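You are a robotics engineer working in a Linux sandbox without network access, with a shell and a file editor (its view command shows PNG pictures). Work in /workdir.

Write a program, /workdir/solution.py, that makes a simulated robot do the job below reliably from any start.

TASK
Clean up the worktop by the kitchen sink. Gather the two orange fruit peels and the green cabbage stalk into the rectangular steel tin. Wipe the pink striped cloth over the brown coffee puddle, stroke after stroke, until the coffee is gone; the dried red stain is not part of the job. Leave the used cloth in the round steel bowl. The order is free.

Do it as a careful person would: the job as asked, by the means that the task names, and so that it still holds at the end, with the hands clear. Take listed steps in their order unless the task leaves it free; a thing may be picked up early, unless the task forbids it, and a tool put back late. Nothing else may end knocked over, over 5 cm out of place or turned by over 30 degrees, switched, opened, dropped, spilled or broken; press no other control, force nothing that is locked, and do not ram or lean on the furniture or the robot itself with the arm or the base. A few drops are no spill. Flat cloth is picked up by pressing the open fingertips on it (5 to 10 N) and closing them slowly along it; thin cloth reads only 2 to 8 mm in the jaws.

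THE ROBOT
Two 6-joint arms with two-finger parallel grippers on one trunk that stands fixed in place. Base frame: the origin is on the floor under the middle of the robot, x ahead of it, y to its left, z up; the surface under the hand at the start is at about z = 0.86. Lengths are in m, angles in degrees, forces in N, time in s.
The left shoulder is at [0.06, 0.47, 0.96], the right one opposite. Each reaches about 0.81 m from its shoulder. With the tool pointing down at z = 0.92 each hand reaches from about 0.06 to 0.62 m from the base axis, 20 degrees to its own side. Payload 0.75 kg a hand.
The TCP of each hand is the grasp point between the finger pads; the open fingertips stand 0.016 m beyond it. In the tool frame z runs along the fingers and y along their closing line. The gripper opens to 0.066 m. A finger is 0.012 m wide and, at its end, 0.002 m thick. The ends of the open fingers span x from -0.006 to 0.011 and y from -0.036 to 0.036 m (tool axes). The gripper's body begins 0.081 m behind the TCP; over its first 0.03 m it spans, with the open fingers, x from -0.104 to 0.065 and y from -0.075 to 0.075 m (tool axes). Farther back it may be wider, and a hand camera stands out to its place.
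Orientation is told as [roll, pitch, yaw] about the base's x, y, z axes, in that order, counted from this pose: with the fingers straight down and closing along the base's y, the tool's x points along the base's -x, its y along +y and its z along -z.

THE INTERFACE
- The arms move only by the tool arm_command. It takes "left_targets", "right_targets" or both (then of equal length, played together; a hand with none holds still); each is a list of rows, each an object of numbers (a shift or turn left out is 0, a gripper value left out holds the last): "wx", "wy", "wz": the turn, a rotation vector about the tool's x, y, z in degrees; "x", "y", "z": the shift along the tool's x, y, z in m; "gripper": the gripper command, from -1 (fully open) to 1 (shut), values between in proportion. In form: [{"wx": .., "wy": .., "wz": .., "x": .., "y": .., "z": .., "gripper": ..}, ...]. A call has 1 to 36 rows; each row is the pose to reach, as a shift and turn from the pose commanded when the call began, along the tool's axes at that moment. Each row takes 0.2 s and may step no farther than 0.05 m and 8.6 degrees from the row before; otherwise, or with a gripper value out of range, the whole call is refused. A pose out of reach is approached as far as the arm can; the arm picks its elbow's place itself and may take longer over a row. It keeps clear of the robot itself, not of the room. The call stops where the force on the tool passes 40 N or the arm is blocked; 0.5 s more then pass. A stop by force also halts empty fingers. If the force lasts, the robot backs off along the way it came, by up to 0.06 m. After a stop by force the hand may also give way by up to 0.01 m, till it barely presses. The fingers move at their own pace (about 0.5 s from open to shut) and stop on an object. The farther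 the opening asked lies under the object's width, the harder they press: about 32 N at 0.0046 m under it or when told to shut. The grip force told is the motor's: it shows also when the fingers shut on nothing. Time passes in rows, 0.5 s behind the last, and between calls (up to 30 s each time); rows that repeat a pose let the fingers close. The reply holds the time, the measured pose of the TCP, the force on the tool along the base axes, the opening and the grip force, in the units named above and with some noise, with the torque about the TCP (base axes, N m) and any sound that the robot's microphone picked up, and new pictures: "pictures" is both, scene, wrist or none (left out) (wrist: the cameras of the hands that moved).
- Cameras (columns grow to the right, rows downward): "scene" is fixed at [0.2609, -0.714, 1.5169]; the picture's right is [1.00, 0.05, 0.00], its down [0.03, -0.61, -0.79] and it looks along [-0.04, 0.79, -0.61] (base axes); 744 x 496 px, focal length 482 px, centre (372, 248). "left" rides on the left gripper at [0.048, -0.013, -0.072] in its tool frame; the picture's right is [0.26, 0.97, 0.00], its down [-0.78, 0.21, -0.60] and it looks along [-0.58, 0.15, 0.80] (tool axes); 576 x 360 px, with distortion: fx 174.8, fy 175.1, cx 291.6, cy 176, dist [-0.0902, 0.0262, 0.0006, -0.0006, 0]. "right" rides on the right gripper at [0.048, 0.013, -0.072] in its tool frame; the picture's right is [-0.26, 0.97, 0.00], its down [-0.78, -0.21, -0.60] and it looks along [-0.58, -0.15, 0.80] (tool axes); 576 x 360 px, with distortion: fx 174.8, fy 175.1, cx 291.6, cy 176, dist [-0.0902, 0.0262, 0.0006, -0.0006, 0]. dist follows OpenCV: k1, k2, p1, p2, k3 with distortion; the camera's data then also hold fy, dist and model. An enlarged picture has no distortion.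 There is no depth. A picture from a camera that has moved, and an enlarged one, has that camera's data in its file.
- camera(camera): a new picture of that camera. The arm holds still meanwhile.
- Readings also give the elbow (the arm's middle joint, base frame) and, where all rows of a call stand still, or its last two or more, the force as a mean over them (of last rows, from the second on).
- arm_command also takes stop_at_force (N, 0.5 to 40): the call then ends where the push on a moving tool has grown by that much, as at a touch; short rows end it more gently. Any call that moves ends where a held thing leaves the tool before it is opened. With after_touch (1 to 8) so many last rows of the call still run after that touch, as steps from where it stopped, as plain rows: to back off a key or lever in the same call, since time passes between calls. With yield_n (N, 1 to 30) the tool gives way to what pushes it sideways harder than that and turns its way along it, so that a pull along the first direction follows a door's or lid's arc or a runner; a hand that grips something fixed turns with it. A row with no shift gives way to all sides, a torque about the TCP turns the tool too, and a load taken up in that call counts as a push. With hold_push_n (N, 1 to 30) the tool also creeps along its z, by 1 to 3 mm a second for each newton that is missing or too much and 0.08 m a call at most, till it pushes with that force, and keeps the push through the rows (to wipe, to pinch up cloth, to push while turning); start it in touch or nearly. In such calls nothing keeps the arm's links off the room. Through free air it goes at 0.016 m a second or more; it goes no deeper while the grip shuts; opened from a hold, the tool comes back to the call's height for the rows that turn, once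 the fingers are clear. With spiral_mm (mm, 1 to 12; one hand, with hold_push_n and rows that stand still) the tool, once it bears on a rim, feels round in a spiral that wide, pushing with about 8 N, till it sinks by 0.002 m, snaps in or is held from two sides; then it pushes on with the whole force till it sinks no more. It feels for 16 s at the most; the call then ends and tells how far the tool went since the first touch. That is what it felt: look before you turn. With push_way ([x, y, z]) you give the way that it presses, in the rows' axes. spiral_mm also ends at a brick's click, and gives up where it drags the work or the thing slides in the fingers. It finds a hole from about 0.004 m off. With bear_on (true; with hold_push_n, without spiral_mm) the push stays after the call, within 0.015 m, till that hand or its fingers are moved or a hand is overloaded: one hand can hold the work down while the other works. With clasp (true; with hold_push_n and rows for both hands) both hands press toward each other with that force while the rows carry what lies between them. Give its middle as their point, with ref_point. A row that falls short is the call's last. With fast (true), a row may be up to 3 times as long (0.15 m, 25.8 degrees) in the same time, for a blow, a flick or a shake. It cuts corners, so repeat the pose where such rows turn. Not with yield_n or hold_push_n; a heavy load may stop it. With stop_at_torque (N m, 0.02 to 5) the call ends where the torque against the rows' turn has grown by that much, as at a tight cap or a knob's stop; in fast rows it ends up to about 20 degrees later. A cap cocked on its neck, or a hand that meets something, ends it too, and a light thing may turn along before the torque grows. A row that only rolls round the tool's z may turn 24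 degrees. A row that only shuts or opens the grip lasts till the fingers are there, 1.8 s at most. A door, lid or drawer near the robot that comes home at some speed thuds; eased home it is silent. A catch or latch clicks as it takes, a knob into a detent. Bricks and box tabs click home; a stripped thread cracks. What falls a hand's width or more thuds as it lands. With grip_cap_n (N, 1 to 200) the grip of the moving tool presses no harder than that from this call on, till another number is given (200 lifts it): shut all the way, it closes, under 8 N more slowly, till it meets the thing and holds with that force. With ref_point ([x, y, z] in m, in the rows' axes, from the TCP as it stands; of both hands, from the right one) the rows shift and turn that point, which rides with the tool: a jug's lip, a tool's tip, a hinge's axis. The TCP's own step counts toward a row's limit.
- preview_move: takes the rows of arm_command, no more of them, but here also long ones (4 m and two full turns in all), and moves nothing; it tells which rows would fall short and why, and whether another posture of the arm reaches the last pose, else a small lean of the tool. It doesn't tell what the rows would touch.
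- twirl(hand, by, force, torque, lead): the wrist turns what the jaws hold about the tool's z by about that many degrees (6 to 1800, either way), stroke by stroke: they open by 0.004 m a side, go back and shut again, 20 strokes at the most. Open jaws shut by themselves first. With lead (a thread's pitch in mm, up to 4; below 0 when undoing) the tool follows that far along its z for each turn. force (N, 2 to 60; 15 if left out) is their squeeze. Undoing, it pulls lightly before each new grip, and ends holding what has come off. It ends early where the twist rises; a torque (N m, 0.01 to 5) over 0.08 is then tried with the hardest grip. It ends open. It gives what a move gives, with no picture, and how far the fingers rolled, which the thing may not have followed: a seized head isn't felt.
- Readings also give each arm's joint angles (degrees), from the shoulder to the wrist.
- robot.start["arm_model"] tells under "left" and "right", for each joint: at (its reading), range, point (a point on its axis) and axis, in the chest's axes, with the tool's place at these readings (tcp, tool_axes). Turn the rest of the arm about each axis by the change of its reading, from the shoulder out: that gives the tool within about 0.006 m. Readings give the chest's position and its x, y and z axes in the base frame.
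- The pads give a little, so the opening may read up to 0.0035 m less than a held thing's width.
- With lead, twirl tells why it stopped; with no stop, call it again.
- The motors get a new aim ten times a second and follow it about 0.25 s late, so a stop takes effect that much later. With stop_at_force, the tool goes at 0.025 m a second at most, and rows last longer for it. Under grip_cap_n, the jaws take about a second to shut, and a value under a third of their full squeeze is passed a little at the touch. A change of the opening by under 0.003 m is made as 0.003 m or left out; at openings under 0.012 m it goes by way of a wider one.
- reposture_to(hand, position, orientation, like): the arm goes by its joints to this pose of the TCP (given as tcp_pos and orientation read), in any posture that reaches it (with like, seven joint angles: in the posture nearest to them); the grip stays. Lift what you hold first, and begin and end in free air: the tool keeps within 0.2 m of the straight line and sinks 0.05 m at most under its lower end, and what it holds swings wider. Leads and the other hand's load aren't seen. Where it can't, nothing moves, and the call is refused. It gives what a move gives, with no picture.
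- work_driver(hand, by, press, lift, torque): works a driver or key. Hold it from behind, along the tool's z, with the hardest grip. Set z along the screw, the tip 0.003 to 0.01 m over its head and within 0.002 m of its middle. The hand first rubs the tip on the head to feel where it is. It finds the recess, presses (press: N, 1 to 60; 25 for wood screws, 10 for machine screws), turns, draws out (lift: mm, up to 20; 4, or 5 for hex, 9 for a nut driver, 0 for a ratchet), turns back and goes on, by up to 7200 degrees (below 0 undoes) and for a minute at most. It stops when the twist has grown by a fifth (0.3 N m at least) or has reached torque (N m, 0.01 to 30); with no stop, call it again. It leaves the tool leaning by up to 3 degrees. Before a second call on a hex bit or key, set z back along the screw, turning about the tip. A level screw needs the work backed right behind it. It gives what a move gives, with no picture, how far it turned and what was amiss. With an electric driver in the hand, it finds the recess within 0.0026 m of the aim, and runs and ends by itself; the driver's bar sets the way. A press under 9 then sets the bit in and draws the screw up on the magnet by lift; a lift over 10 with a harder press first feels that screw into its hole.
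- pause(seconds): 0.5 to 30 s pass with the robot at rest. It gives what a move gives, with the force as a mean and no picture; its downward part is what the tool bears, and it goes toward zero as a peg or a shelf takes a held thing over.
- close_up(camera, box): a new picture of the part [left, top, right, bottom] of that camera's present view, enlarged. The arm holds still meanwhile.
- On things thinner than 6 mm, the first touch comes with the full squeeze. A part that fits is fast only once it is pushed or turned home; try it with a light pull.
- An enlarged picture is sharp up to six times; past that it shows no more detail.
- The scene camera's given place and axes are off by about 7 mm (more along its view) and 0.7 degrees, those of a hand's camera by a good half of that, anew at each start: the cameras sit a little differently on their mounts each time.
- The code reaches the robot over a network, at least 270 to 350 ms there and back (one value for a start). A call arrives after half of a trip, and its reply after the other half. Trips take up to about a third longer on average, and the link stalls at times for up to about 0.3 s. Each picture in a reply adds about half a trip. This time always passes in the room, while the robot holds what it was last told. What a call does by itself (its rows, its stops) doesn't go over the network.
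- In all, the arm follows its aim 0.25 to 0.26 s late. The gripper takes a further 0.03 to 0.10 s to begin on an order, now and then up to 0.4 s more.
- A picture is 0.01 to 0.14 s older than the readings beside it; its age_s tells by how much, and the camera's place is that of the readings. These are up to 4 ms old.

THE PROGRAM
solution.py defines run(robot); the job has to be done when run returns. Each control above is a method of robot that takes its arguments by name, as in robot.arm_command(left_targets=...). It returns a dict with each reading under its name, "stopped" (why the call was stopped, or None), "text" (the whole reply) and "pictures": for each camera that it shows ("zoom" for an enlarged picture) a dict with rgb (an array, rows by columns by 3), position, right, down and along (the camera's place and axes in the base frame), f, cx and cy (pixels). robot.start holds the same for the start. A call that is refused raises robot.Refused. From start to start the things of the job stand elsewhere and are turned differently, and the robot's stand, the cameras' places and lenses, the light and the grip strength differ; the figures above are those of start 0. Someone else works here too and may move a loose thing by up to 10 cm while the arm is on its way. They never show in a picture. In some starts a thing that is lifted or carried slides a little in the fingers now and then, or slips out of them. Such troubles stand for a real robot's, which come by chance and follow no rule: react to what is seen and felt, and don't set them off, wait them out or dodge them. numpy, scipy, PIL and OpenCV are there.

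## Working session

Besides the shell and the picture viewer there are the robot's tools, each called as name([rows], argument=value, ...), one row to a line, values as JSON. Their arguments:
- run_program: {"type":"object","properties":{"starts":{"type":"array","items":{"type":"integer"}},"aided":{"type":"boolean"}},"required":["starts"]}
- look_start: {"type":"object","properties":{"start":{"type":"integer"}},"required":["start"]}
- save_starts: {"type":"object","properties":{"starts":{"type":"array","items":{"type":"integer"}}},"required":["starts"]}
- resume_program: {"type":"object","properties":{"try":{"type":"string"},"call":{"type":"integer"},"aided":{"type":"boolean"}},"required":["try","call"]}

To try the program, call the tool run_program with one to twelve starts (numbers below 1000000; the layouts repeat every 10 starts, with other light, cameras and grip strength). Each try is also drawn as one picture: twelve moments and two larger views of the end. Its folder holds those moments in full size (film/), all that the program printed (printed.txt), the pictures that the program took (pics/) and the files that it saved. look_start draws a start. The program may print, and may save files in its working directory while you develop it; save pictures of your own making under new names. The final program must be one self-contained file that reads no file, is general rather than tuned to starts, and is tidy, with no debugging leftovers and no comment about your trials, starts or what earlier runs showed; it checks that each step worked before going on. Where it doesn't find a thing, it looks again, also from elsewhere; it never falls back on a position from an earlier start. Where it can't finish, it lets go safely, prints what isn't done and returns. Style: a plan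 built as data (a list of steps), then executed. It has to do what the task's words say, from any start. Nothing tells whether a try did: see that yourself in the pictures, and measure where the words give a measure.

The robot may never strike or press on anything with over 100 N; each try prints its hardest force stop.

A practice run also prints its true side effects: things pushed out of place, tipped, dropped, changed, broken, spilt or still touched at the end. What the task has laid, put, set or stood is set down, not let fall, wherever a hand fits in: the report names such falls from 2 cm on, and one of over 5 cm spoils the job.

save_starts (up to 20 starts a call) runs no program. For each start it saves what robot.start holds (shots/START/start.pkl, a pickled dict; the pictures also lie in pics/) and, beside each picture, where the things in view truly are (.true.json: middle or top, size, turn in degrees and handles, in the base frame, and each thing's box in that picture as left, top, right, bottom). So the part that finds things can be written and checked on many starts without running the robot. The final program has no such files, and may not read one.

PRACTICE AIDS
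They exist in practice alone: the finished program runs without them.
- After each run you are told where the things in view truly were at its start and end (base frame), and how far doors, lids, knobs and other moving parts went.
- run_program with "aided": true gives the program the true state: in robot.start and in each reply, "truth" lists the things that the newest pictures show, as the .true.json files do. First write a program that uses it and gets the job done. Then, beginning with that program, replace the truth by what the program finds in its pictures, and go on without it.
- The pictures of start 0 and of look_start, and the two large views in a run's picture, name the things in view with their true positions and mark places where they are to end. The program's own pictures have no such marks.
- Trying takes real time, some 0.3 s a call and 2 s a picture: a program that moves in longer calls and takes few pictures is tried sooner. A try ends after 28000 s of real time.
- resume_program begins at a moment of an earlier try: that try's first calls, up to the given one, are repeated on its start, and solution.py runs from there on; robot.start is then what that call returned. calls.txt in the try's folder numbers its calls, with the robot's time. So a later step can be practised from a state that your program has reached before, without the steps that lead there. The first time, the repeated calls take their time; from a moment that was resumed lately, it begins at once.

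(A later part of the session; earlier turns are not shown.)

View /workdir/dev/z.png

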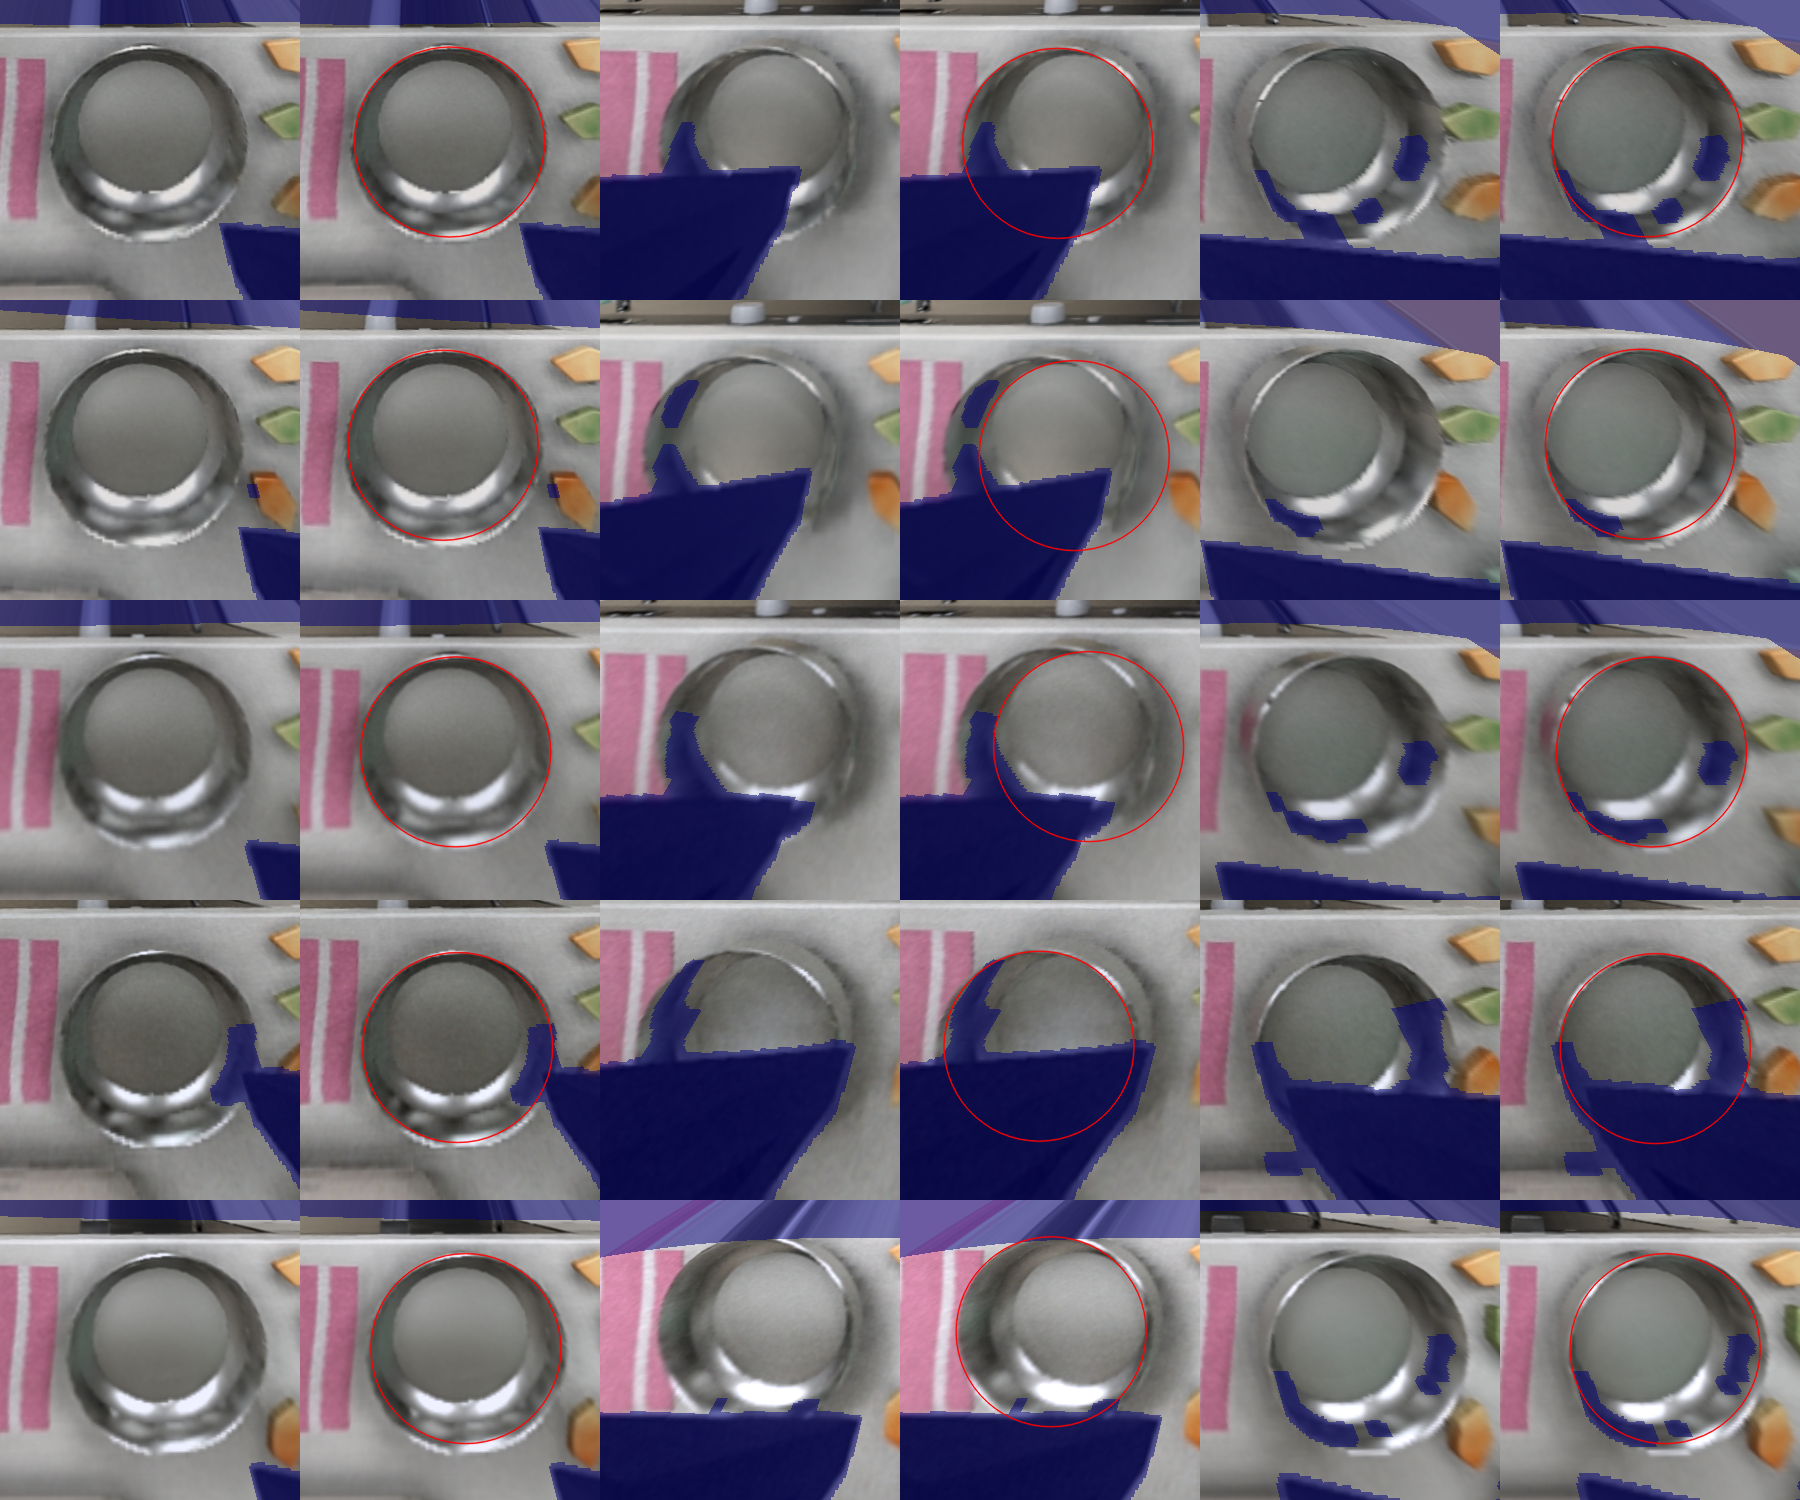

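```bash
cd /workdir && wc -l src/* dev/*.py && cat src/10_geometry.py src/15_kin.py src/20_view.py
```

```text
   57 src/10_geometry.py
   37 src/15_kin.py
  148 src/20_view.py
  232 src/30_find.py
  183 src/40_room.py
  170 src/50_arm.py
  173 src/60_job.py
   30 src/90_run.py
   37 dev/base.py
   12 dev/cam.py
   52 dev/debug.py
   16 dev/e1.py
   27 dev/e2.py
   21 dev/e3.py
   25 dev/e4.py
   20 dev/fric.py
   40 dev/joff.py
   24 dev/lay.py
   61 dev/lg.py
   51 dev/lines.py
   41 dev/load.py
   15 dev/mont.py
   13 dev/show.py
   11 dev/tbowl.py
    6 dev/tdoor.py
   23 dev/tplan.py
   24 dev/tplan2.py
 1549 total
"""Cleans the worktop: scraps into the tin, coffee wiped up, cloth into the bowl.

The left hand gathers the scraps and the right hand works the cloth. Each hand finds its
things with its own camera, just before it acts, and checks what came of each act.
"""
from copy import copy
from dataclasses import dataclass, replace
from functools import cached_property
from itertools import product

import cv2
import numpy as np
from scipy.ndimage import map_coordinates
from scipy.optimize import minimize
from scipy.spatial.transform import Rotation

# Sizes of the things and of the hand, in metres.
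TOP = 0.86                                   # nominal height of the worktop
SCRAP = np.array([0.058, 0.031, 0.014])      # length, width, height
TIN = np.array([0.160, 0.075, 0.060])
BOWL_RADIUS, BOWL_HEIGHT = 0.078, 0.041
CLOTH_SIDE = 0.15
TIP = 0.016                                  # from the TCP to the fingertips
OPEN = 0.066
CARRY = TOP + 0.125                          # the TCP's height on its way, well above the rims

UP = np.array([0.0, 0.0, 1.0])
FINGERS_DOWN = np.diag([-1.0, 1.0, -1.0])


# ---------------------------------------------------------------- geometry

def turn(axes, angles):
    return Rotation.from_euler(axes, angles, degrees=True).as_matrix()


def hand_turn(yaw, lean=0.0, roll=0.0):
    """Tool axes for a yaw, a lean about the closing line and a roll across it (degrees)."""
    return turn('ZYX', [yaw, lean, roll]) @ FINGERS_DOWN


def heading(angle):
    return np.array([np.cos(np.radians(angle)), np.sin(np.radians(angle))])


def wrap(angle, period=360.0):
    return (angle + period / 2) % period - period / 2


def at(xy, z):
    return np.array([xy[0], xy[1], z])


def norm(v):
    return float(np.linalg.norm(v))


class Chain:
    """The arm's joints, from the model that the robot gives at the start."""

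    def __init__(self, model, chest, chest_axes):
        self.used = [k for k, axis in enumerate(model['axis']) if norm(axis) > 0.5]
        chest_axes = np.array(chest_axes).T
        self.rest = np.radians(model['at'])[self.used]
        self.range = np.radians(model['range'])[self.used]
        self.axes = np.array(model['axis'])[self.used] @ chest_axes.T
        self.points = np.array(model['point'])[self.used] @ chest_axes.T + chest
        self.tcp = chest_axes @ model['tcp'] + chest
        self.tool = chest_axes @ np.array(model['tool_axes']).T

    def forward(self, joints):
        """The TCP, the tool's axes and the Jacobian at these joint angles (radians)."""
        steps = Rotation.from_rotvec(self.axes * (joints - self.rest)[:, None]).as_matrix()
        turned, shift, axes, points = np.eye(3), np.zeros(3), [], []
        for step, axis, point in zip(steps, self.axes, self.points):
            axes.append(turned @ axis)
            points.append(turned @ point + shift)
            turned = turned @ step
            shift = points[-1] - turned @ point
        tcp = turned @ self.tcp + shift
        return tcp, turned @ self.tool, np.vstack([np.cross(axes, tcp - np.array(points)).T, np.array(axes).T])

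    def solve(self, position, tool, joints):
        """Joint angles for a pose, found from the given ones on; None if it is out of reach."""
        for _ in range(25):
            tcp, axes, jacobian = self.forward(joints)
            miss = np.r_[position - tcp, Rotation.from_matrix(tool @ axes.T).as_rotvec()]
            if norm(miss) < 1e-4:
                return joints
            step = jacobian.T @ np.linalg.solve(jacobian @ jacobian.T + 1e-5 * np.eye(6), miss)
            joints = joints + step * min(1.0, 0.4 / np.abs(step).max())
        return None


# ---------------------------------------------------------------- pictures

@dataclass
class Map:
    """A picture laid onto a level plane: rows run along x, columns along y."""
    rgb: np.ndarray
    seen: np.ndarray
    corner: np.ndarray
    step: float

    def to_xy(self, cells):
        return self.corner + np.asarray(cells) * self.step

    def to_cells(self, xy):
        return (np.asarray(xy) - self.corner) / self.step

    def grid(self):
        return self.to_xy(np.moveaxis(np.indices(self.seen.shape), 0, -1))


class View:
    """A hand camera's picture, with the fingers masked."""

    def __init__(self, picture, tcp, tool, gap):
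        self.picture, self.rgb = picture, picture['rgb']
        self.tcp, self.tool = tcp, tool
        self.eye = np.array(picture['position'])
        self.axes = np.array([picture[k] for k in ('right', 'down', 'along')]).T
        self.white = np.array([160.0, 160.0, 160.0])
        self.clear = self._past_fingers(gap)

    def as_from(self, tcp, tool):
        """The same picture, taken to have been made with the hand there."""
        other, swing = copy(self), tool @ self.tool.T
        other.tcp, other.tool = tcp, tool
        other.axes, other.eye = swing @ self.axes, tcp + swing @ (self.eye - self.tcp)
        return other

    def project(self, points):
        """Pixels of points in the base frame; those behind the lens land far outside."""
        c = (np.asarray(points) - self.eye) @ self.axes
        depth = np.maximum(c[..., 2], 1e-3)
        x, y = np.clip(c[..., 0] / depth, -4, 4), np.clip(c[..., 1] / depth, -4, 4)
        k1, k2, p1, p2, k3 = self.picture.get('dist', np.zeros(5))
        r = x * x + y * y
        radial = 1 + r * (k1 + r * (k2 + r * k3))
        u = x * radial + 2 * p1 * x * y + p2 * (r + 2 * x * x)
        v = y * radial + p1 * (r + 2 * y * y) + 2 * p2 * x * y
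        p = self.picture
        return np.stack([p['f'] * u + p['cx'], p.get('fy', p['f']) * v + p['cy']], -1)

    def _past_fingers(self, gap):
        """The pixels that the fingers leave free: all but the dark ones near their outline."""
        near = np.zeros(self.rgb.shape[:2], np.uint8)
        for side in (-1, 1):
            outline = finger_points(gap, side, margin=0.005)
            pixels = self.project(self.tcp + outline @ self.tool.T).clip(-3000, 3000)
            cv2.fillConvexPoly(near, cv2.convexHull(pixels.astype(np.int32)), 1)
        dark = cv2.blur(self.rgb.max(2), (3, 3)) < 75
        fingers = cv2.morphologyEx((dark & (near > 0)).astype(np.uint8), cv2.MORPH_CLOSE, np.ones((9, 9)))
        return cv2.dilate(fingers, np.ones((5, 5))) == 0

    def sample(self, points):
        """The colours at a grid of points in the base frame, and which of them are in sight."""
        pixels = self.project(points).clip(-9, 3000).astype(np.float32)
        rgb = cv2.remap(self.rgb.astype(np.float32), pixels, None, cv2.INTER_LINEAR,
                        borderMode=cv2.BORDER_REPLICATE)
        seen = cv2.remap(self.clear.astype(np.uint8), pixels, None, cv2.INTER_NEAREST) > 0
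        return (rgb + 1) / self.white, seen

    def map(self, z, low, high, step=0.001):
        low = np.asarray(low, float)
        shape = np.ceil((np.asarray(high) - low) / step).astype(int)
        xy = low + np.moveaxis(np.indices(shape), 0, -1) * step
        return Map(*self.sample(np.dstack([xy, np.full(shape, z)])), low, step)

    def balance(self, z, low, high):
        """Takes the bare worktop within these bounds as white."""
        top = self.map(z, low, high, 0.004)
        rgb = top.rgb[top.seen] * self.white
        rgb = rgb[(rgb.min(1) > 0.7 * rgb.max(1)) & (rgb.min(1) > 50)]
        if len(rgb) > 50:
            rgb = rgb[rgb.sum(1) >= np.percentile(rgb.sum(1), 30)]
            self.white = np.median(rgb / rgb.mean(1, keepdims=True), 0) * np.median(rgb)


def finger_points(gap, side, margin=0.0):
    """Points along the edges of one finger, in the tool frame."""
    points = []
    for rise in np.linspace(-margin, 0.088, 12):
        part = np.clip(rise / 0.063, 0, 1)
        across = (-0.006 - 0.024 * part - margin, 0.011 + 0.016 * part + margin)
        outward = (0.006 * part - margin, 0.003 + 0.025 * part + margin)
        points += [(x, side * (gap / 2 + y), TIP - rise) for x in across for y in outward]
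    return np.array(points)


def straight_edges(view):
    """The straight edges in a picture: the normals of their planes of sight, and their lengths."""
    p, scale = view.picture, 1.3
    height, width = view.rgb.shape[:2]
    lens = np.array([[p['f'], 0, p['cx']], [0, p.get('fy', p['f']), p['cy']], [0, 0, 1]])
    size = int(width * scale * 1.04), int(height * scale * 1.1)
    flat = np.array([[p['f'] * scale, 0, size[0] / 2], [0, p['f'] * scale, size[1] / 2], [0, 0, 1]])
    lookup = cv2.initUndistortRectifyMap(lens, np.array(p['dist']), None, flat, size, cv2.CV_32FC1)
    grey = cv2.cvtColor(view.rgb, cv2.COLOR_RGB2GRAY)
    grey = cv2.GaussianBlur(cv2.remap(grey, *lookup, cv2.INTER_CUBIC, borderMode=cv2.BORDER_REPLICATE), (0, 0), 1.0)
    cloth = cv2.dilate(is_pink(cv2.blur(view.rgb, (3, 3)) / view.white).astype(np.uint8), np.ones((9, 9)))
    usable = cv2.remap((view.clear & (cloth == 0)).astype(np.uint8), *lookup, cv2.INTER_NEAREST)
    usable = cv2.erode(usable, np.ones((3, 3)), borderValue=0)
    found = cv2.createLineSegmentDetector(cv2.LSD_REFINE_STD, 1.0, 0.9).detect(
        (255 * (grey / 255.0) ** 0.7).astype(np.uint8))[0]
    ends = np.zeros((0, 2, 2)) if found is None else found.reshape(-1, 2, 2)
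    length = np.linalg.norm(ends[:, 0] - ends[:, 1], axis=1)
    middle = np.clip(ends.mean(1), 0, np.array(size) - 1).astype(int)
    keep = (length > 18) & (usable[middle[:, 1], middle[:, 0]] > 0)
    rays = np.dstack([ends[keep], np.ones((keep.sum(), 2))]) @ np.linalg.inv(flat).T
    normals = np.cross(rays[:, 0], rays[:, 1])
    return normals / np.linalg.norm(normals, axis=1, keepdims=True) @ view.axes.T, length[keep]


def squaring_turn(view, spread=0.044):
    """The small turn (about spread radians) that sets the kitchen's edges square and upright."""
    normals, length = straight_edges(view)
    prior = np.eye(3) / spread ** 2

    def votes(turns, width):
        miss = np.abs(Rotation.from_rotvec(turns).as_matrix() @ normals.T).min(1)
        return np.exp(-(miss / width) ** 2) @ np.minimum(length, 120) - 15 * np.sum(turns @ prior * turns, 1)

    def refine(guess):
        for slack in (2, 2, 2, 1, 1, 1, 1, 1):
            turned = normals @ Rotation.from_rotvec(guess).as_matrix().T
            axis = np.abs(turned).argmin(1)
            miss = turned[np.arange(len(turned)), axis]
            slope = np.cross(turned, np.eye(3)[axis])
            sigma = slack * (0.003 + 0.25 / length)
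            weight = 1 / sigma ** 2 / (1 + (miss / (1.5 * sigma)) ** 2) ** 2
            guess = guess - np.linalg.solve((slope.T * weight) @ slope + prior,
                                            slope.T @ (weight * miss) + prior @ guess)
        return guess

    trials = np.array(list(product(np.linspace(-3, 3, 21), repeat=3))) * spread
    leading = trials[np.argsort(-votes(trials, max(0.008, 0.3 * spread)))[:40]]
    refined = np.array([refine(guess) for guess in leading])
    return refined[np.argmax(votes(refined, 0.009))]
```

```bash
cd /workdir && cat src/30_find.py
```

```text
# ---------------------------------------------------------------- finding things
# Colours are told relative to the bare worktop, which counts as (1, 1, 1).

def is_pink(rgb):
    r, g, b = np.moveaxis(rgb, -1, 0)
    return (r > 1.2 * g) & (b > 0.93 * g) & (b > 0.6 * r) & (r > 0.3)


def is_mint(rgb):
    r, g, b = np.moveaxis(rgb, -1, 0)
    return (g > 1.1 * r) & (b > 0.86 * g) & (b < 1.01 * g) & (g > 0.4)


def is_peel(rgb):
    r, g, b = np.moveaxis(rgb, -1, 0)
    return (b < 0.86 * g) & (b < 0.78 * r) & (g < 0.96 * r) & (g > 0.5 * r) & (r > 0.5)


def is_stalk(rgb):
    r, g, b = np.moveaxis(rgb, -1, 0)
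    return (b < 0.85 * g) & (g > 0.96 * r) & (g > 0.35)


def is_coffee(rgb):
    r, g, b = np.moveaxis(rgb, -1, 0)
    return (b < 0.8 * g) & (g < 0.84 * r) & (r > 0.25) & (r < 0.85)


def is_worktop(rgb):
    return (rgb.min(-1) > 0.8 * rgb.max(-1)) & (rgb.min(-1) > 0.4)


SCRAP_COLOURS = {'peel': is_peel, 'stalk': is_stalk}


@dataclass
class Thing:
    xy: np.ndarray
    yaw: float = 0.0        # of its long axis
    score: float = 1.0
    kind: str = ''
    base: float = TOP       # the height of what it rests on

    def local(self, xy):
        return (np.asarray(xy)[..., :2] - self.xy) @ np.array([heading(self.yaw), heading(self.yaw + 90)]).T

    def place(self, uv):
        return self.xy + np.asarray(uv) @ np.array([heading(self.yaw), heading(self.yaw + 90)])


def patches(mask, step, least, bridge=0.0):
    """The connected parts of a mask that cover at least so many square metres, largest first."""
    mask = cv2.morphologyEx(mask.astype(np.uint8), cv2.MORPH_OPEN, np.ones((3, 3)))
    if bridge:
        size = int(bridge / step) | 1
        mask = cv2.morphologyEx(mask, cv2.MORPH_CLOSE, cv2.getStructuringElement(cv2.MORPH_ELLIPSE, (size, size)))
    count, labels, stats, _ = cv2.connectedComponentsWithStats(mask)
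    areas = stats[:, cv2.CC_STAT_AREA] * step ** 2
    return [labels == k for k in sorted(range(1, count), key=lambda k: -areas[k]) if areas[k] >= least]


def silhouette(view, plane, z, footprint, base, height):
    """What an upright body with this footprint covers on a map at height z, from 0 to 1."""
    points = np.vstack([np.c_[footprint, np.full(len(footprint), h)] for h in (base, base + height)])
    reach = (view.eye[2] - z) / np.maximum(view.eye[2] - points[:, 2:], 0.01)
    cells = plane.to_cells(view.eye[:2] + (points[:, :2] - view.eye[:2]) * reach)
    cover = np.zeros(plane.seen.shape, np.uint8)
    cv2.fillConvexPoly(cover, cv2.convexHull((cells[:, ::-1] * 16).astype(np.int32)), 255, cv2.LINE_AA, 4)
    return cover / 255.0


def find_door(view):
    """The near right corner of the mint door, which stands out farthest of the appliances."""
    plane = view.map(TOP + 0.008, (0.25, -0.2), (0.7, 0.7), 0.002)
    mint = (is_mint(cv2.blur(plane.rgb, (3, 3))) & plane.seen).astype(np.float32)
    foot = (np.minimum(mint[3:-4], mint[7:]) * (1 - mint[:-7]) * plane.seen[:-7]).sum(1) * plane.step
    if foot.max() < 0.1:
        return None
    row = int(np.argmax(foot))
    x = plane.to_xy([row + 1.5, 0])[0]
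    y, z = np.meshgrid(plane.grid()[0, :, 1], TOP + np.arange(0.02, 0.26, 0.004))
    rgb, seen = view.sample(np.dstack([np.full_like(y, x), y, z]))
    share = (is_mint(rgb) & seen).sum(0) / np.maximum(seen.sum(0), 12)
    edge = int(np.argmax(share > 0.4))
    if edge < 10 or seen[:, edge - 5].sum() < 12 or share[edge:edge + 15].mean() < 0.5:
        return None
    return np.array([x, y[0, edge]]) if mint[row + 6, :edge - 10].sum() < 10 else None


SCRAP_OUTLINE = np.array([(1, 0.15), (0.35, 1), (-0.35, 1), (-1, 0.15), (-1, -0.15), (-0.35, -1), (0.35, -1),
                          (1, -0.15)]) * SCRAP[:2] / 2 * 0.95


def fit_scrap(view, guess):
    """Fits a scrap's outline to the picture; what is neither scrap nor worktop may be hiding it."""
    z = guess.base + SCRAP[2] / 2
    plane = view.map(z, guess.xy - 0.05, guess.xy + 0.05)
    own = SCRAP_COLOURS[guess.kind](plane.rgb) & plane.seen
    other = is_worktop(plane.rgb) & plane.seen & ~own
    evidence = cv2.GaussianBlur(own - 1.0 * other, (0, 0), 1.0)

    def cover(x):
        outline = Thing(guess.xy + x[:2] * 0.001, guess.yaw + 2 * x[2]).place(SCRAP_OUTLINE)
        return silhouette(view, plane, z, outline, guess.base, SCRAP[2])

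    fits = [minimize(lambda x: 0.1 * x[:2] @ x[:2] - np.sum(cover(x) * evidence), np.zeros(3), method='Nelder-Mead',
                     options={'initial_simplex': np.vstack([np.zeros(3), 4 * np.eye(3)]) + [0, 0, swing],
                              'xatol': 0.2, 'fatol': 1.0}) for swing in (-15, 0, 15)]
    x = min(fits, key=lambda fit: fit.fun).x
    body = cover(x)
    return Thing(guess.xy + x[:2] * 0.001, wrap(guess.yaw + 2 * x[2], 180), np.sum(body * evidence) / body.sum(),
                 guess.kind, guess.base)


def find_scraps(view, low, high, mirrors=(), base=TOP):
    """The scraps within these bounds. mirrors: footprints and heights of steel things to look past."""
    z = base + SCRAP[2] / 2
    plane = view.map(z, low, high)
    free = plane.seen.copy()
    for footprint, height in mirrors:
        free &= silhouette(view, plane, z, footprint, TOP, height) < 0.5
    rgb, found = cv2.blur(plane.rgb, (3, 3)), []
    for kind, colour in SCRAP_COLOURS.items():
        for part in patches(colour(rgb) & free, plane.step, 3e-4):
            points = plane.to_xy(np.argwhere(part))
            if len(points) * plane.step ** 2 > 4.5e-3 or (kind == 'peel' and np.median(rgb[part][:, 0]) < 0.75):
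                continue
            for _ in range(2):
                long_axis = np.linalg.eigh(np.cov(points.T))[1][:, 1]
                guess = Thing(points.mean(0), np.degrees(np.arctan2(long_axis[1], long_axis[0])), 0, kind, base)
                scrap = fit_scrap(view, guess)
                if scrap.score > 0.3:
                    found.append(scrap)
                points = points[np.any(np.abs(scrap.local(points)) > SCRAP[:2] / 2 + 0.006, 1)]
                if len(points) * plane.step ** 2 < 6e-4:
                    break
    return found


def tin_outline():
    """Points on the tin's rim, their normals and the side that each belongs to."""
    long, short = TIN[0] / 2 - 0.0015, TIN[1] / 2 - 0.0015
    rows = [(u, s * short, 0, 1, s > 0) for s in (-1, 1) for u in np.linspace(-1, 1, 24) * (long - 0.012)]
    rows += [(s * long, v, 1, 0, 2 + (s > 0)) for s in (-1, 1) for v in np.linspace(-1, 1, 10) * (short - 0.012)]
    return np.array(rows)


def bowl_outline():
    angles = np.arange(0, 360, 6)
    return np.c_[heading(angles).T * (BOWL_RADIUS - 0.002), heading(angles).T, angles // 90]


def edge_field(view, z, low, high, step, blur):
    """A map and, for each of its cells, how strongly an edge runs there and which way."""
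    plane = view.map(z, low, high, step)
    grey = cv2.GaussianBlur(np.sqrt(plane.rgb.mean(2)), (0, 0), 0.8)
    gx, gy = np.gradient(grey, step)
    tensor = np.dstack([gx * gx, gx * gy, gy * gy]) / (gx * gx + gy * gy + (0.03 / step) ** 2)[..., None]
    soft = is_pink(plane.rgb) | is_peel(plane.rgb) | is_stalk(plane.rgb)
    blind = cv2.dilate((soft | ~plane.seen).astype(np.uint8), np.ones((5, 5))) > 0
    tensor[blind] = (0.3, 0, 0.3)
    return plane, cv2.GaussianBlur(tensor, (0, 0), blur / step)


def edge_weights(normals):
    """Weights on an edge field that reward edges across these normals and fine those along them."""
    x, y = normals.T
    return np.stack([x * x - 0.5 * y * y, 3 * x * y, y * y - 0.5 * x * x], -1)


def search_rim(view, outline, z, low, high, yaws):
    """The best place for a rim with its middle within these bounds."""
    step, pad = 0.002, 46
    plane, edges = edge_field(view, z, np.asarray(low) - pad * step, np.asarray(high) + pad * step, step, 0.002)
    rows, columns = np.array(plane.seen.shape) - 2 * pad
    best = Thing(np.asarray(low), score=-1)
    for yaw in yaws:
        frame, sides = Thing(np.zeros(2), yaw), np.zeros((4, rows, columns))
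        offsets = np.round(frame.place(outline[::2, :2]) / step).astype(int) + pad
        weights = edge_weights(frame.place(outline[::2, 2:4]))
        for (i, j), weight, side in zip(offsets, weights, outline[::2, 4].astype(int)):
            sides[side] += edges[i:i + rows, j:j + columns] @ weight / np.sum(outline[::2, 4] == side)
        score = np.sqrt(sides.clip(0)).mean(0) ** 2
        if score.max() > best.score:
            best = Thing(plane.to_xy(np.add(np.unravel_index(score.argmax(), score.shape), pad)), yaw, score.max())
    return best


def fit_rim(view, outline, z, guess, give=0.0):
    """Refines a rim's place. give: how far its height may be off."""
    plane, edges = edge_field(view, z, guess.xy - 0.11, guess.xy + 0.11, 0.001, 0.0012)

    def thing(x):
        return Thing(guess.xy + x[:2] * 0.001, guess.yaw + x[2])

    def score(x):
        rim, scale = thing(x), 1 + x[3] * give / 4 / (view.eye[2] - z)
        cells = plane.to_cells(view.eye[:2] + (rim.place(outline[:, :2]) - view.eye[:2]) * scale).T
        sampled = np.stack([map_coordinates(edges[..., k], cells, order=1) for k in range(3)], -1)
        along = np.sum(sampled * edge_weights(rim.place(outline[:, 2:4]) - rim.xy), 1)
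        return np.mean([np.sqrt(max(along[outline[:, 4] == side].mean(), 0)) for side in range(4)]) ** 2

    starts = [np.array([i, j, 0.0, 0.0]) for i, j in ((0, 0), (4, 0), (-4, 0), (0, 4), (0, -4))]
    fits = [minimize(lambda x: 0.002 * x[3] ** 2 - score(x), start, method='Nelder-Mead',
                     options={'initial_simplex': start + np.vstack([np.zeros(4), 2 * np.eye(4)]),
                              'xatol': 0.1, 'fatol': 1e-3}) for start in starts]
    x = min(fits, key=lambda fit: fit.fun).x
    rim = thing(x)
    rim.score = score(x)
    return rim


def find_tin(view, low, high, yaws=range(0, 180, 3), give=0.008):
    z = TOP + TIN[2]
    return fit_rim(view, tin_outline(), z, search_rim(view, tin_outline(), z, low, high, yaws), give)


def find_bowl(view, low, high):
    z = TOP + BOWL_HEIGHT
    return fit_rim(view, bowl_outline(), z, search_rim(view, bowl_outline(), z, low, high, [0]), 0.008)


def find_patch(view, colour, low, high, least, bridge=0.0):
    """The largest patch of a colour on the worktop: its points, and whether all of it is in view."""
    plane = view.map(TOP, low, high, 0.002)
    parts = patches(colour(plane.rgb) & plane.seen, plane.step, least, bridge)
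    if not parts:
        return None, False
    hidden = cv2.dilate(parts[0].astype(np.uint8), np.ones((5, 5))).astype(bool) & ~plane.seen
    return plane.to_xy(np.argwhere(parts[0])), hidden.sum() < 10
```

```bash
cd /workdir && cat src/40_room.py src/50_arm.py
```

```text
# ---------------------------------------------------------------- keeping clear

@dataclass
class Pose:
    position: np.ndarray
    yaw: float = 0.0
    lean: float = 0.0
    roll: float = 0.0

    @cached_property
    def tool(self):
        return hand_turn(self.yaw, self.lean, self.roll)

    @property
    def angles(self):
        return np.array([self.yaw, self.lean, self.roll])

    def moved(self, shift):
        return Pose(self.position + shift, *self.angles)

    def at_height(self, z):
        return Pose(at(self.position, z), *self.angles)

    def backed(self, distance):
        return self.moved(-distance * self.tool[:, 2])

    def raised_to(self, z):
        """Drawn back along the fingers up to this height."""
        return self.backed((self.position[2] - z) / self.tool[2, 2])

    def way_to(self, other, step, swing):
        """Evenly spaced poses from here to the other, no farther apart than step and swing."""
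        shift, turns = other.position - self.position, other.angles - self.angles
        count = int(np.ceil(max(norm(shift) / step, norm(turns) / swing, 1)))
        return [Pose(self.position + shift * part, *(self.angles + turns * part))
                for part in np.arange(1, count + 1) / count]


def shell(low, high, spacing):
    """Points on the faces of a box."""
    ticks = [np.linspace(a, b, int(np.ceil((b - a) / spacing)) + 1) for a, b in zip(low, high)]
    points = np.array(list(product(*ticks)))
    return points[np.any(np.isclose(points, low) | np.isclose(points, high), 1)]


GRIPPER_BODY = np.vstack([
    shell((-0.018, -0.075, -0.098), (0.018, 0.075, -0.070), 0.014),      # the fingers' rail
    shell((-0.033, -0.045, -0.125), (0.033, 0.045, -0.070), 0.018),      # motor
    shell((-0.104, -0.021, -0.128), (-0.033, 0.021, -0.081), 0.016),     # bracket
    shell((0.040, -0.035, -0.110), (0.068, 0.035, -0.065), 0.016),       # camera
    shell((-0.035, -0.035, -0.230), (0.035, 0.035, -0.125), 0.020)])     # wrist


def hand_points(gap):
    return np.vstack([finger_points(gap, -1), finger_points(gap, 1), GRIPPER_BODY])


@dataclass
class Block:
    """An upright box with rounded corners, and the room that the hand should leave it."""
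    frame: Thing
    half: tuple
    heights: tuple
    margin: float
    radius: float = 0.0

    def distance(self, points):
        flat = np.abs(self.frame.local(points)) - self.half
        beside = np.linalg.norm(flat.clip(0), axis=-1) + flat.max(-1).clip(None, 0) - self.radius
        above = np.maximum(self.heights[0] - points[..., 2], points[..., 2] - self.heights[1])
        return np.hypot(beside.clip(0), above.clip(0)) + np.maximum(beside, above).clip(None, 0)


def appliances(corner):
    """The fixed things behind the work strip, placed from the corner of the steriliser's door."""
    def block(x, y, z):
        return Block(Thing(corner + [np.mean(x), np.mean(y)]), (np.ptp(x) / 2, np.ptp(y) / 2), TOP + np.array(z), 0.022)

    return [block((0.0, 0.4), (0.0, 0.335), (0.0, 0.36)),                # steriliser
            block((-0.038, 0.01), (0.022, 0.038), (0.085, 0.22)),        # its handle
            block((0.006, 0.4), (-0.41, -0.16), (0.0, 0.22)),            # dryer
            block((-0.006, 0.4), (-0.41, -0.16), (0.22, 0.36)),          # its lid
            block((0.03, 0.4), (-0.16, 0.0), (0.2, 0.36))]               # the gap between: too narrow for the arm


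def tin_block(tin):
    return Block(tin, TIN[:2] / 2, (TOP - 0.1, TOP + TIN[2]), 0.014)


def bowl_block(bowl):
    return Block(bowl, (0, 0), (TOP - 0.1, TOP + BOWL_HEIGHT), 0.014, BOWL_RADIUS)


def scrap_block(scrap):
    return Block(scrap, SCRAP[:2] / 2 - 0.014, (TOP - 0.1, scrap.base + SCRAP[2]), 0.006, 0.012)


def tin_walls(tin):
    """The tin's four walls as a hand inside meets them."""
    sides = [((way * (TIN[0] / 2 + 0.047), 0), (0.05, 0.1)) for way in (-1, 1)]
    sides += [((0, way * (TIN[1] / 2 + 0.047)), (0.1, 0.05)) for way in (-1, 1)]
    return [Block(Thing(tin.place(middle), tin.yaw), half, (TOP - 0.1, TOP + TIN[2]), 0.006) for middle, half in sides]


def crowding(poses, gap, blocks):
    """For each pose, how hard the hand is pressed for room: 0 with all margins kept, 1 or more in touch."""
    points = hand_points(gap) @ np.array([pose.tool.T for pose in poses])
    points += np.array([pose.position for pose in poses])[:, None]
    cuts = [1 - block.distance(points).min(1) / block.margin for block in blocks]
    cuts.append(1 - (points[:, -len(GRIPPER_BODY):, 2].min(1) - TOP) / 0.018)
    return np.sum(np.clip(cuts, 0, None) ** 2, 0)


@dataclass
class Aim:
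    """A pose to come down to, with the opening to come with and how much speaks against it."""
    pose: Pose
    gap: float
    cost: float
    tight: float = 0.0

    def approach(self):
        """The poses on the way down, the last of them the aim itself."""
        return [self.pose.raised_to(self.pose.position[2] + rise) for rise in (0.075, 0.05, 0.024, 0.0)]


def best_aim(aims, blocks, reaches, path=Aim.approach):
    """The aim of least cost that the arm reaches, counting in how tight its path is."""
    best = None
    aims = sorted(aims, key=lambda aim: aim.cost)
    for aim in aims:
        if best and aim.cost >= best.cost + best.tight:
            break
        poses = path(aim)
        aim.tight = crowding(poses, aim.gap, blocks).max()
        if (not best or aim.cost + aim.tight < best.cost + best.tight) and reaches(poses[0]) and reaches(poses[-1]):
            best = aim
    return best


def yaws_along(yaw, yaw_range):
    return [turned for turned in wrap(yaw) + np.arange(-360, 361, 180) if yaw_range[0] <= turned <= yaw_range[1]]


def resting_pose(point, yaw, lean, roll, gap):
    """The pose with the lower fingertip level with a point, and a scrap lying there between the pads."""
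    tool = hand_turn(yaw, lean, roll)
    height = -min(tool[2] @ (x, y, TIP) for x in (-0.006, 0.011) for y in (-gap / 2, gap / 2))
    pad = tool @ [0.0025, 0, 0]
    pad = pad + tool[:, 2] * (SCRAP[2] / 2 - height - pad[2]) / tool[2, 2]
    return Pose(point + at(-pad[:2], height), yaw, lean, roll)


# How far the jaws are turned from square across a scrap: the cost of that, and the opening it takes.
SKEWS = {0: (0.0, 0.050), 15: (0.02, 0.052), 30: (0.06, 0.058), 45: (0.11, OPEN), 60: (0.16, OPEN), 90: (0.3, OPEN)}


def grasps(scrap, yaw_range):
    """Ways to take a scrap. Best is upright and across its width; taken askew, it turns in the jaws."""
    for (skew, (penalty, gap)), way in product(SKEWS.items(), (-1, 1)):
        for yaw, lean, roll in product(yaws_along(scrap.yaw + way * skew, yaw_range),
                                       (-45, -40, -30, -20, -10, 0, 10, 20, 30), range(-10, 11, 5)):
            cost = penalty + 0.04 * (lean / 40) ** 2 + 0.06 * (roll / 10) ** 2 + 0.01 * abs(yaw + 20) / 180
            yield Aim(resting_pose(at(scrap.xy, scrap.base), yaw, lean, roll, gap), gap, cost)


def deposits(tin, filled, held, gap, yaw_range):
    """Ways to set a scrap down across the tin. filled: place along the tin and top of those in it.
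    held: the scrap's middle in the tool frame."""
    for slot, drop in product(np.linspace(-0.04, 0.04, 9), (0.002, 0.012, 0.026)):
        ground = max([top for place, top in filled if abs(place - slot) < 0.039] + [TOP + 0.004])
        for yaw, lean, roll in product(yaws_along(tin.yaw + 90, yaw_range), range(-20, 21, 10), range(-10, 11, 5)):
            cost = (8 * drop + 8 * (ground - TOP) + 2 * (0.04 - abs(slot)) + 0.15 * abs(lean) / 20
                    + 0.04 * (roll / 10) ** 2 + 0.01 * abs(yaw + 20) / 180)
            pose = resting_pose(at(tin.place((slot, 0)), ground + drop), yaw, lean, roll, gap)
            aside = tin.local(pose.position + pose.tool @ held)[1]
            yield Aim(pose.moved(at(-aside * heading(tin.yaw + 90), 0)), gap, cost)


def plumb_line(aim):
    return [aim.pose.moved(rise * UP) for rise in (0.1, 0.06, 0.03, 0.0)]


# ---------------------------------------------------------------- the arms

class Setback(Exception):
    """A step did not work out; it may be tried again."""


class Arm:
    """One arm. Each joint reads a little off, which puts the hand some degrees and millimetres out.
    The offsets are worked out from the kitchen's straight edges in pictures and from touching the worktop."""

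    def __init__(self, robot, side):
        self.robot, self.side = robot, side
        self.sign = 1 if side == 'left' else -1
        self.yaw_range = sorted((-180 * self.sign, 100 * self.sign))
        self.reply = start = robot.start
        self.chain = Chain(start['arm_model'][side], np.array(start['chest position']), start['chest axes'])
        self.offsets = np.zeros(7)      # of the six joints, and of all heights
        self.clues = [(slope, 0.0, 0.006, False) for slope in self.slopes()[:3]]
        self.has_touched = False
        self._take_in(start['pictures'][side], square=True)

    def reading(self, name):
        return self.reply[f'{self.side}_{name}']

    @property
    def gap(self):
        return self.reading('finger_gap')

    @property
    def read_tool(self):
        return turn('xyz', self.reading('orientation')) @ FINGERS_DOWN

    def slopes(self):
        """How the offsets shift (three rows) and turn (three rows) the hand in this posture."""
        jacobian = self.chain.forward(np.radians(self.reading('joint angles'))[self.chain.used])[2]
        return np.c_[jacobian, [0, 0, 1, 0, 0, 0]]

    @property
    def pose(self):
        error = self.slopes() @ self.offsets
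        tool = Rotation.from_rotvec(error[3:]).as_matrix() @ self.read_tool
        yaw, lean, roll = Rotation.from_matrix(tool @ FINGERS_DOWN).as_euler('ZYX', degrees=True)
        middle = np.mean(self.yaw_range)
        return Pose(self.reading('tcp_pos') + error[:3], middle + wrap(yaw - middle), lean, roll)

    @property
    def tcp(self):
        return self.pose.position

    def _learn(self, clues):
        """Fits the offsets to all clues: slope, error, its spread, and whether it may be plain wrong."""
        self.clues += clues
        slope, error, spread, doubtful = map(np.array, zip(*self.clues))
        prior, weight = np.diag(1 / np.array([0.06] * 6 + [0.004]) ** 2), 1 / spread ** 2
        for _ in range(10):
            self.offsets = np.linalg.solve((slope.T * weight) @ slope + prior, slope.T @ (weight * error))
            weight = 1 / (spread ** 2 + doubtful * (slope @ self.offsets - error) ** 2)

    def note_touch(self, miss):
        """The hand bears on the worktop, yet seems so much higher than that."""
        slope = self.slopes()[2]
        self._learn([(slope, slope @ self.offsets - miss, 0.0015, False)])
        self.has_touched = True

    def reaches(self, pose):
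        joints = self.chain.solve(pose.position, pose.tool, self.chain.rest + np.radians([0, 0, 0, 0, 0, pose.yaw]))
        low, high = self.chain.range.T
        return joints is not None and min(*(joints - low), *(high - joints)) > np.radians(6)

    def _take_in(self, picture, square):
        view = View(picture, np.array(self.reading('tcp_pos')), self.read_tool, self.gap)
        view.balance(TOP, (0.25, -0.55), (0.42, 0.5))
        if square:
            self._learn([(slope, error, 0.01, True) for slope, error in zip(self.slopes()[3:], squaring_turn(view))])
        return view.as_from(self.tcp, self.pose.tool)

    def look(self, square=False):
        """A new view. square: it shows enough of the kitchen to learn the hand's turn from."""
        self.reply = {**self.reply, **self.robot.camera(camera=self.side)}
        return self._take_in(self.reply['pictures'][self.side], square)

    def play(self, rows, **options):
        self.reply = self.robot.arm_command(**{f'{self.side}_targets': rows}, **options)
        return self.reply['stopped']

    def rows(self, poses, gap=None):
        now, rows = self.pose, []
        for pose in poses:
            shift = self.read_tool.T @ (pose.position - now.position)
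            swing = Rotation.from_matrix(now.tool.T @ pose.tool).as_rotvec(degrees=True)
            rows.append(dict(zip(('x', 'y', 'z', 'wx', 'wy', 'wz'), map(float, np.r_[shift, swing]))))
            if gap is not None:
                rows[-1]['gripper'] = grip_value(gap)
        return rows

    def glide(self, pose, step, gap=None, **options):
        """Goes straight to a pose, step by step; tells why it was stopped, if it was."""
        while True:
            way = self.pose.way_to(pose, step, 6.0)
            stopped = self.play(self.rows(way[:24], gap), **options)
            if stopped or len(way) <= 24:
                return stopped

    def _unhindered(self, stopped):
        if stopped:
            raise Setback(f'the {self.side} hand was stopped: {stopped}')

    def move(self, pose, step=0.022, gap=None):
        self._unhindered(self.glide(pose, step, gap))

    def follow(self, poses, step):
        """Goes through a few nearby poses in one move."""
        way = [pose for a, b in zip([self.pose] + poses, poses) for pose in a.way_to(b, step, 6.0)]
        self._unhindered(self.play(self.rows(way)))

    def settle(self, pose, slack=0.002):
        """Makes up for a sideways miss. The joints lag the way they last moved, so each
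        correction is a small hop, which ends going down like the move that is to follow."""
        for _ in range(3):
            if norm(np.cross(pose.position - self.tcp, pose.tool[:, 2])) < slack and norm(pose.angles - self.pose.angles) < 2.5:
                return
            top = pose.backed(0.022)
            self.follow([top, top, pose], 0.009)

    def travel(self, goal, blocks, retreat, gap=None):
        """Goes to a pose by the shortest of a few ways that keeps clear of the blocks.
        retreat: an x up to which the hand can turn freely."""
        def above(pose, z):
            return pose.raised_to(z) if pose.position[2] < z else pose

        def drawn_in(pose):
            return pose.moved(np.array([min(retreat - pose.position[0], 0), 0, 0]))

        def worst(way):
            poses = [p for a, b in zip([here] + way, way) for p in a.way_to(b, 0.012, 6.0)]
            return crowding(poses, max(self.gap, gap or 0), blocks).max()

        here = self.pose
        out, back = above(here, CARRY), above(goal, CARRY)
        ways = [[goal], [out, back, goal], [out, drawn_in(out), back, goal], [out, drawn_in(back), back, goal],
                [out, drawn_in(out), drawn_in(back), back, goal]]
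        if min(here.position[2], goal.position[2]) < CARRY - 0.02:
            del ways[0]
        for pose in min(ways, key=lambda way: worst(way) + 0.0005 * len(way)):
            if norm(pose.position - self.tcp) > 0.004 or norm(pose.angles - self.pose.angles) > 3:
                self.move(pose, gap=gap)

    def set_gap(self, gap, **options):
        self.play([{'gripper': grip_value(gap)}] * 2, **options)

    def downward(self):
        return [float(c) for c in self.read_tool.T @ -UP]

    def sink(self, pose, force):
        """Sinks toward a pose until it bears on something; tells whether it does.
        Friction can feel like a touch, so a stop counts only if a second one follows in the same place."""
        level = None
        for _ in range(4):
            if not self.glide(pose, 0.004, stop_at_force=force):
                return False
            if level is not None and level - self.tcp[2] < 0.002:
                break
            level = self.tcp[2]
        return True


def grip_value(gap):
    return float(np.clip(1 - 2 * gap / OPEN, -1, 1))
```

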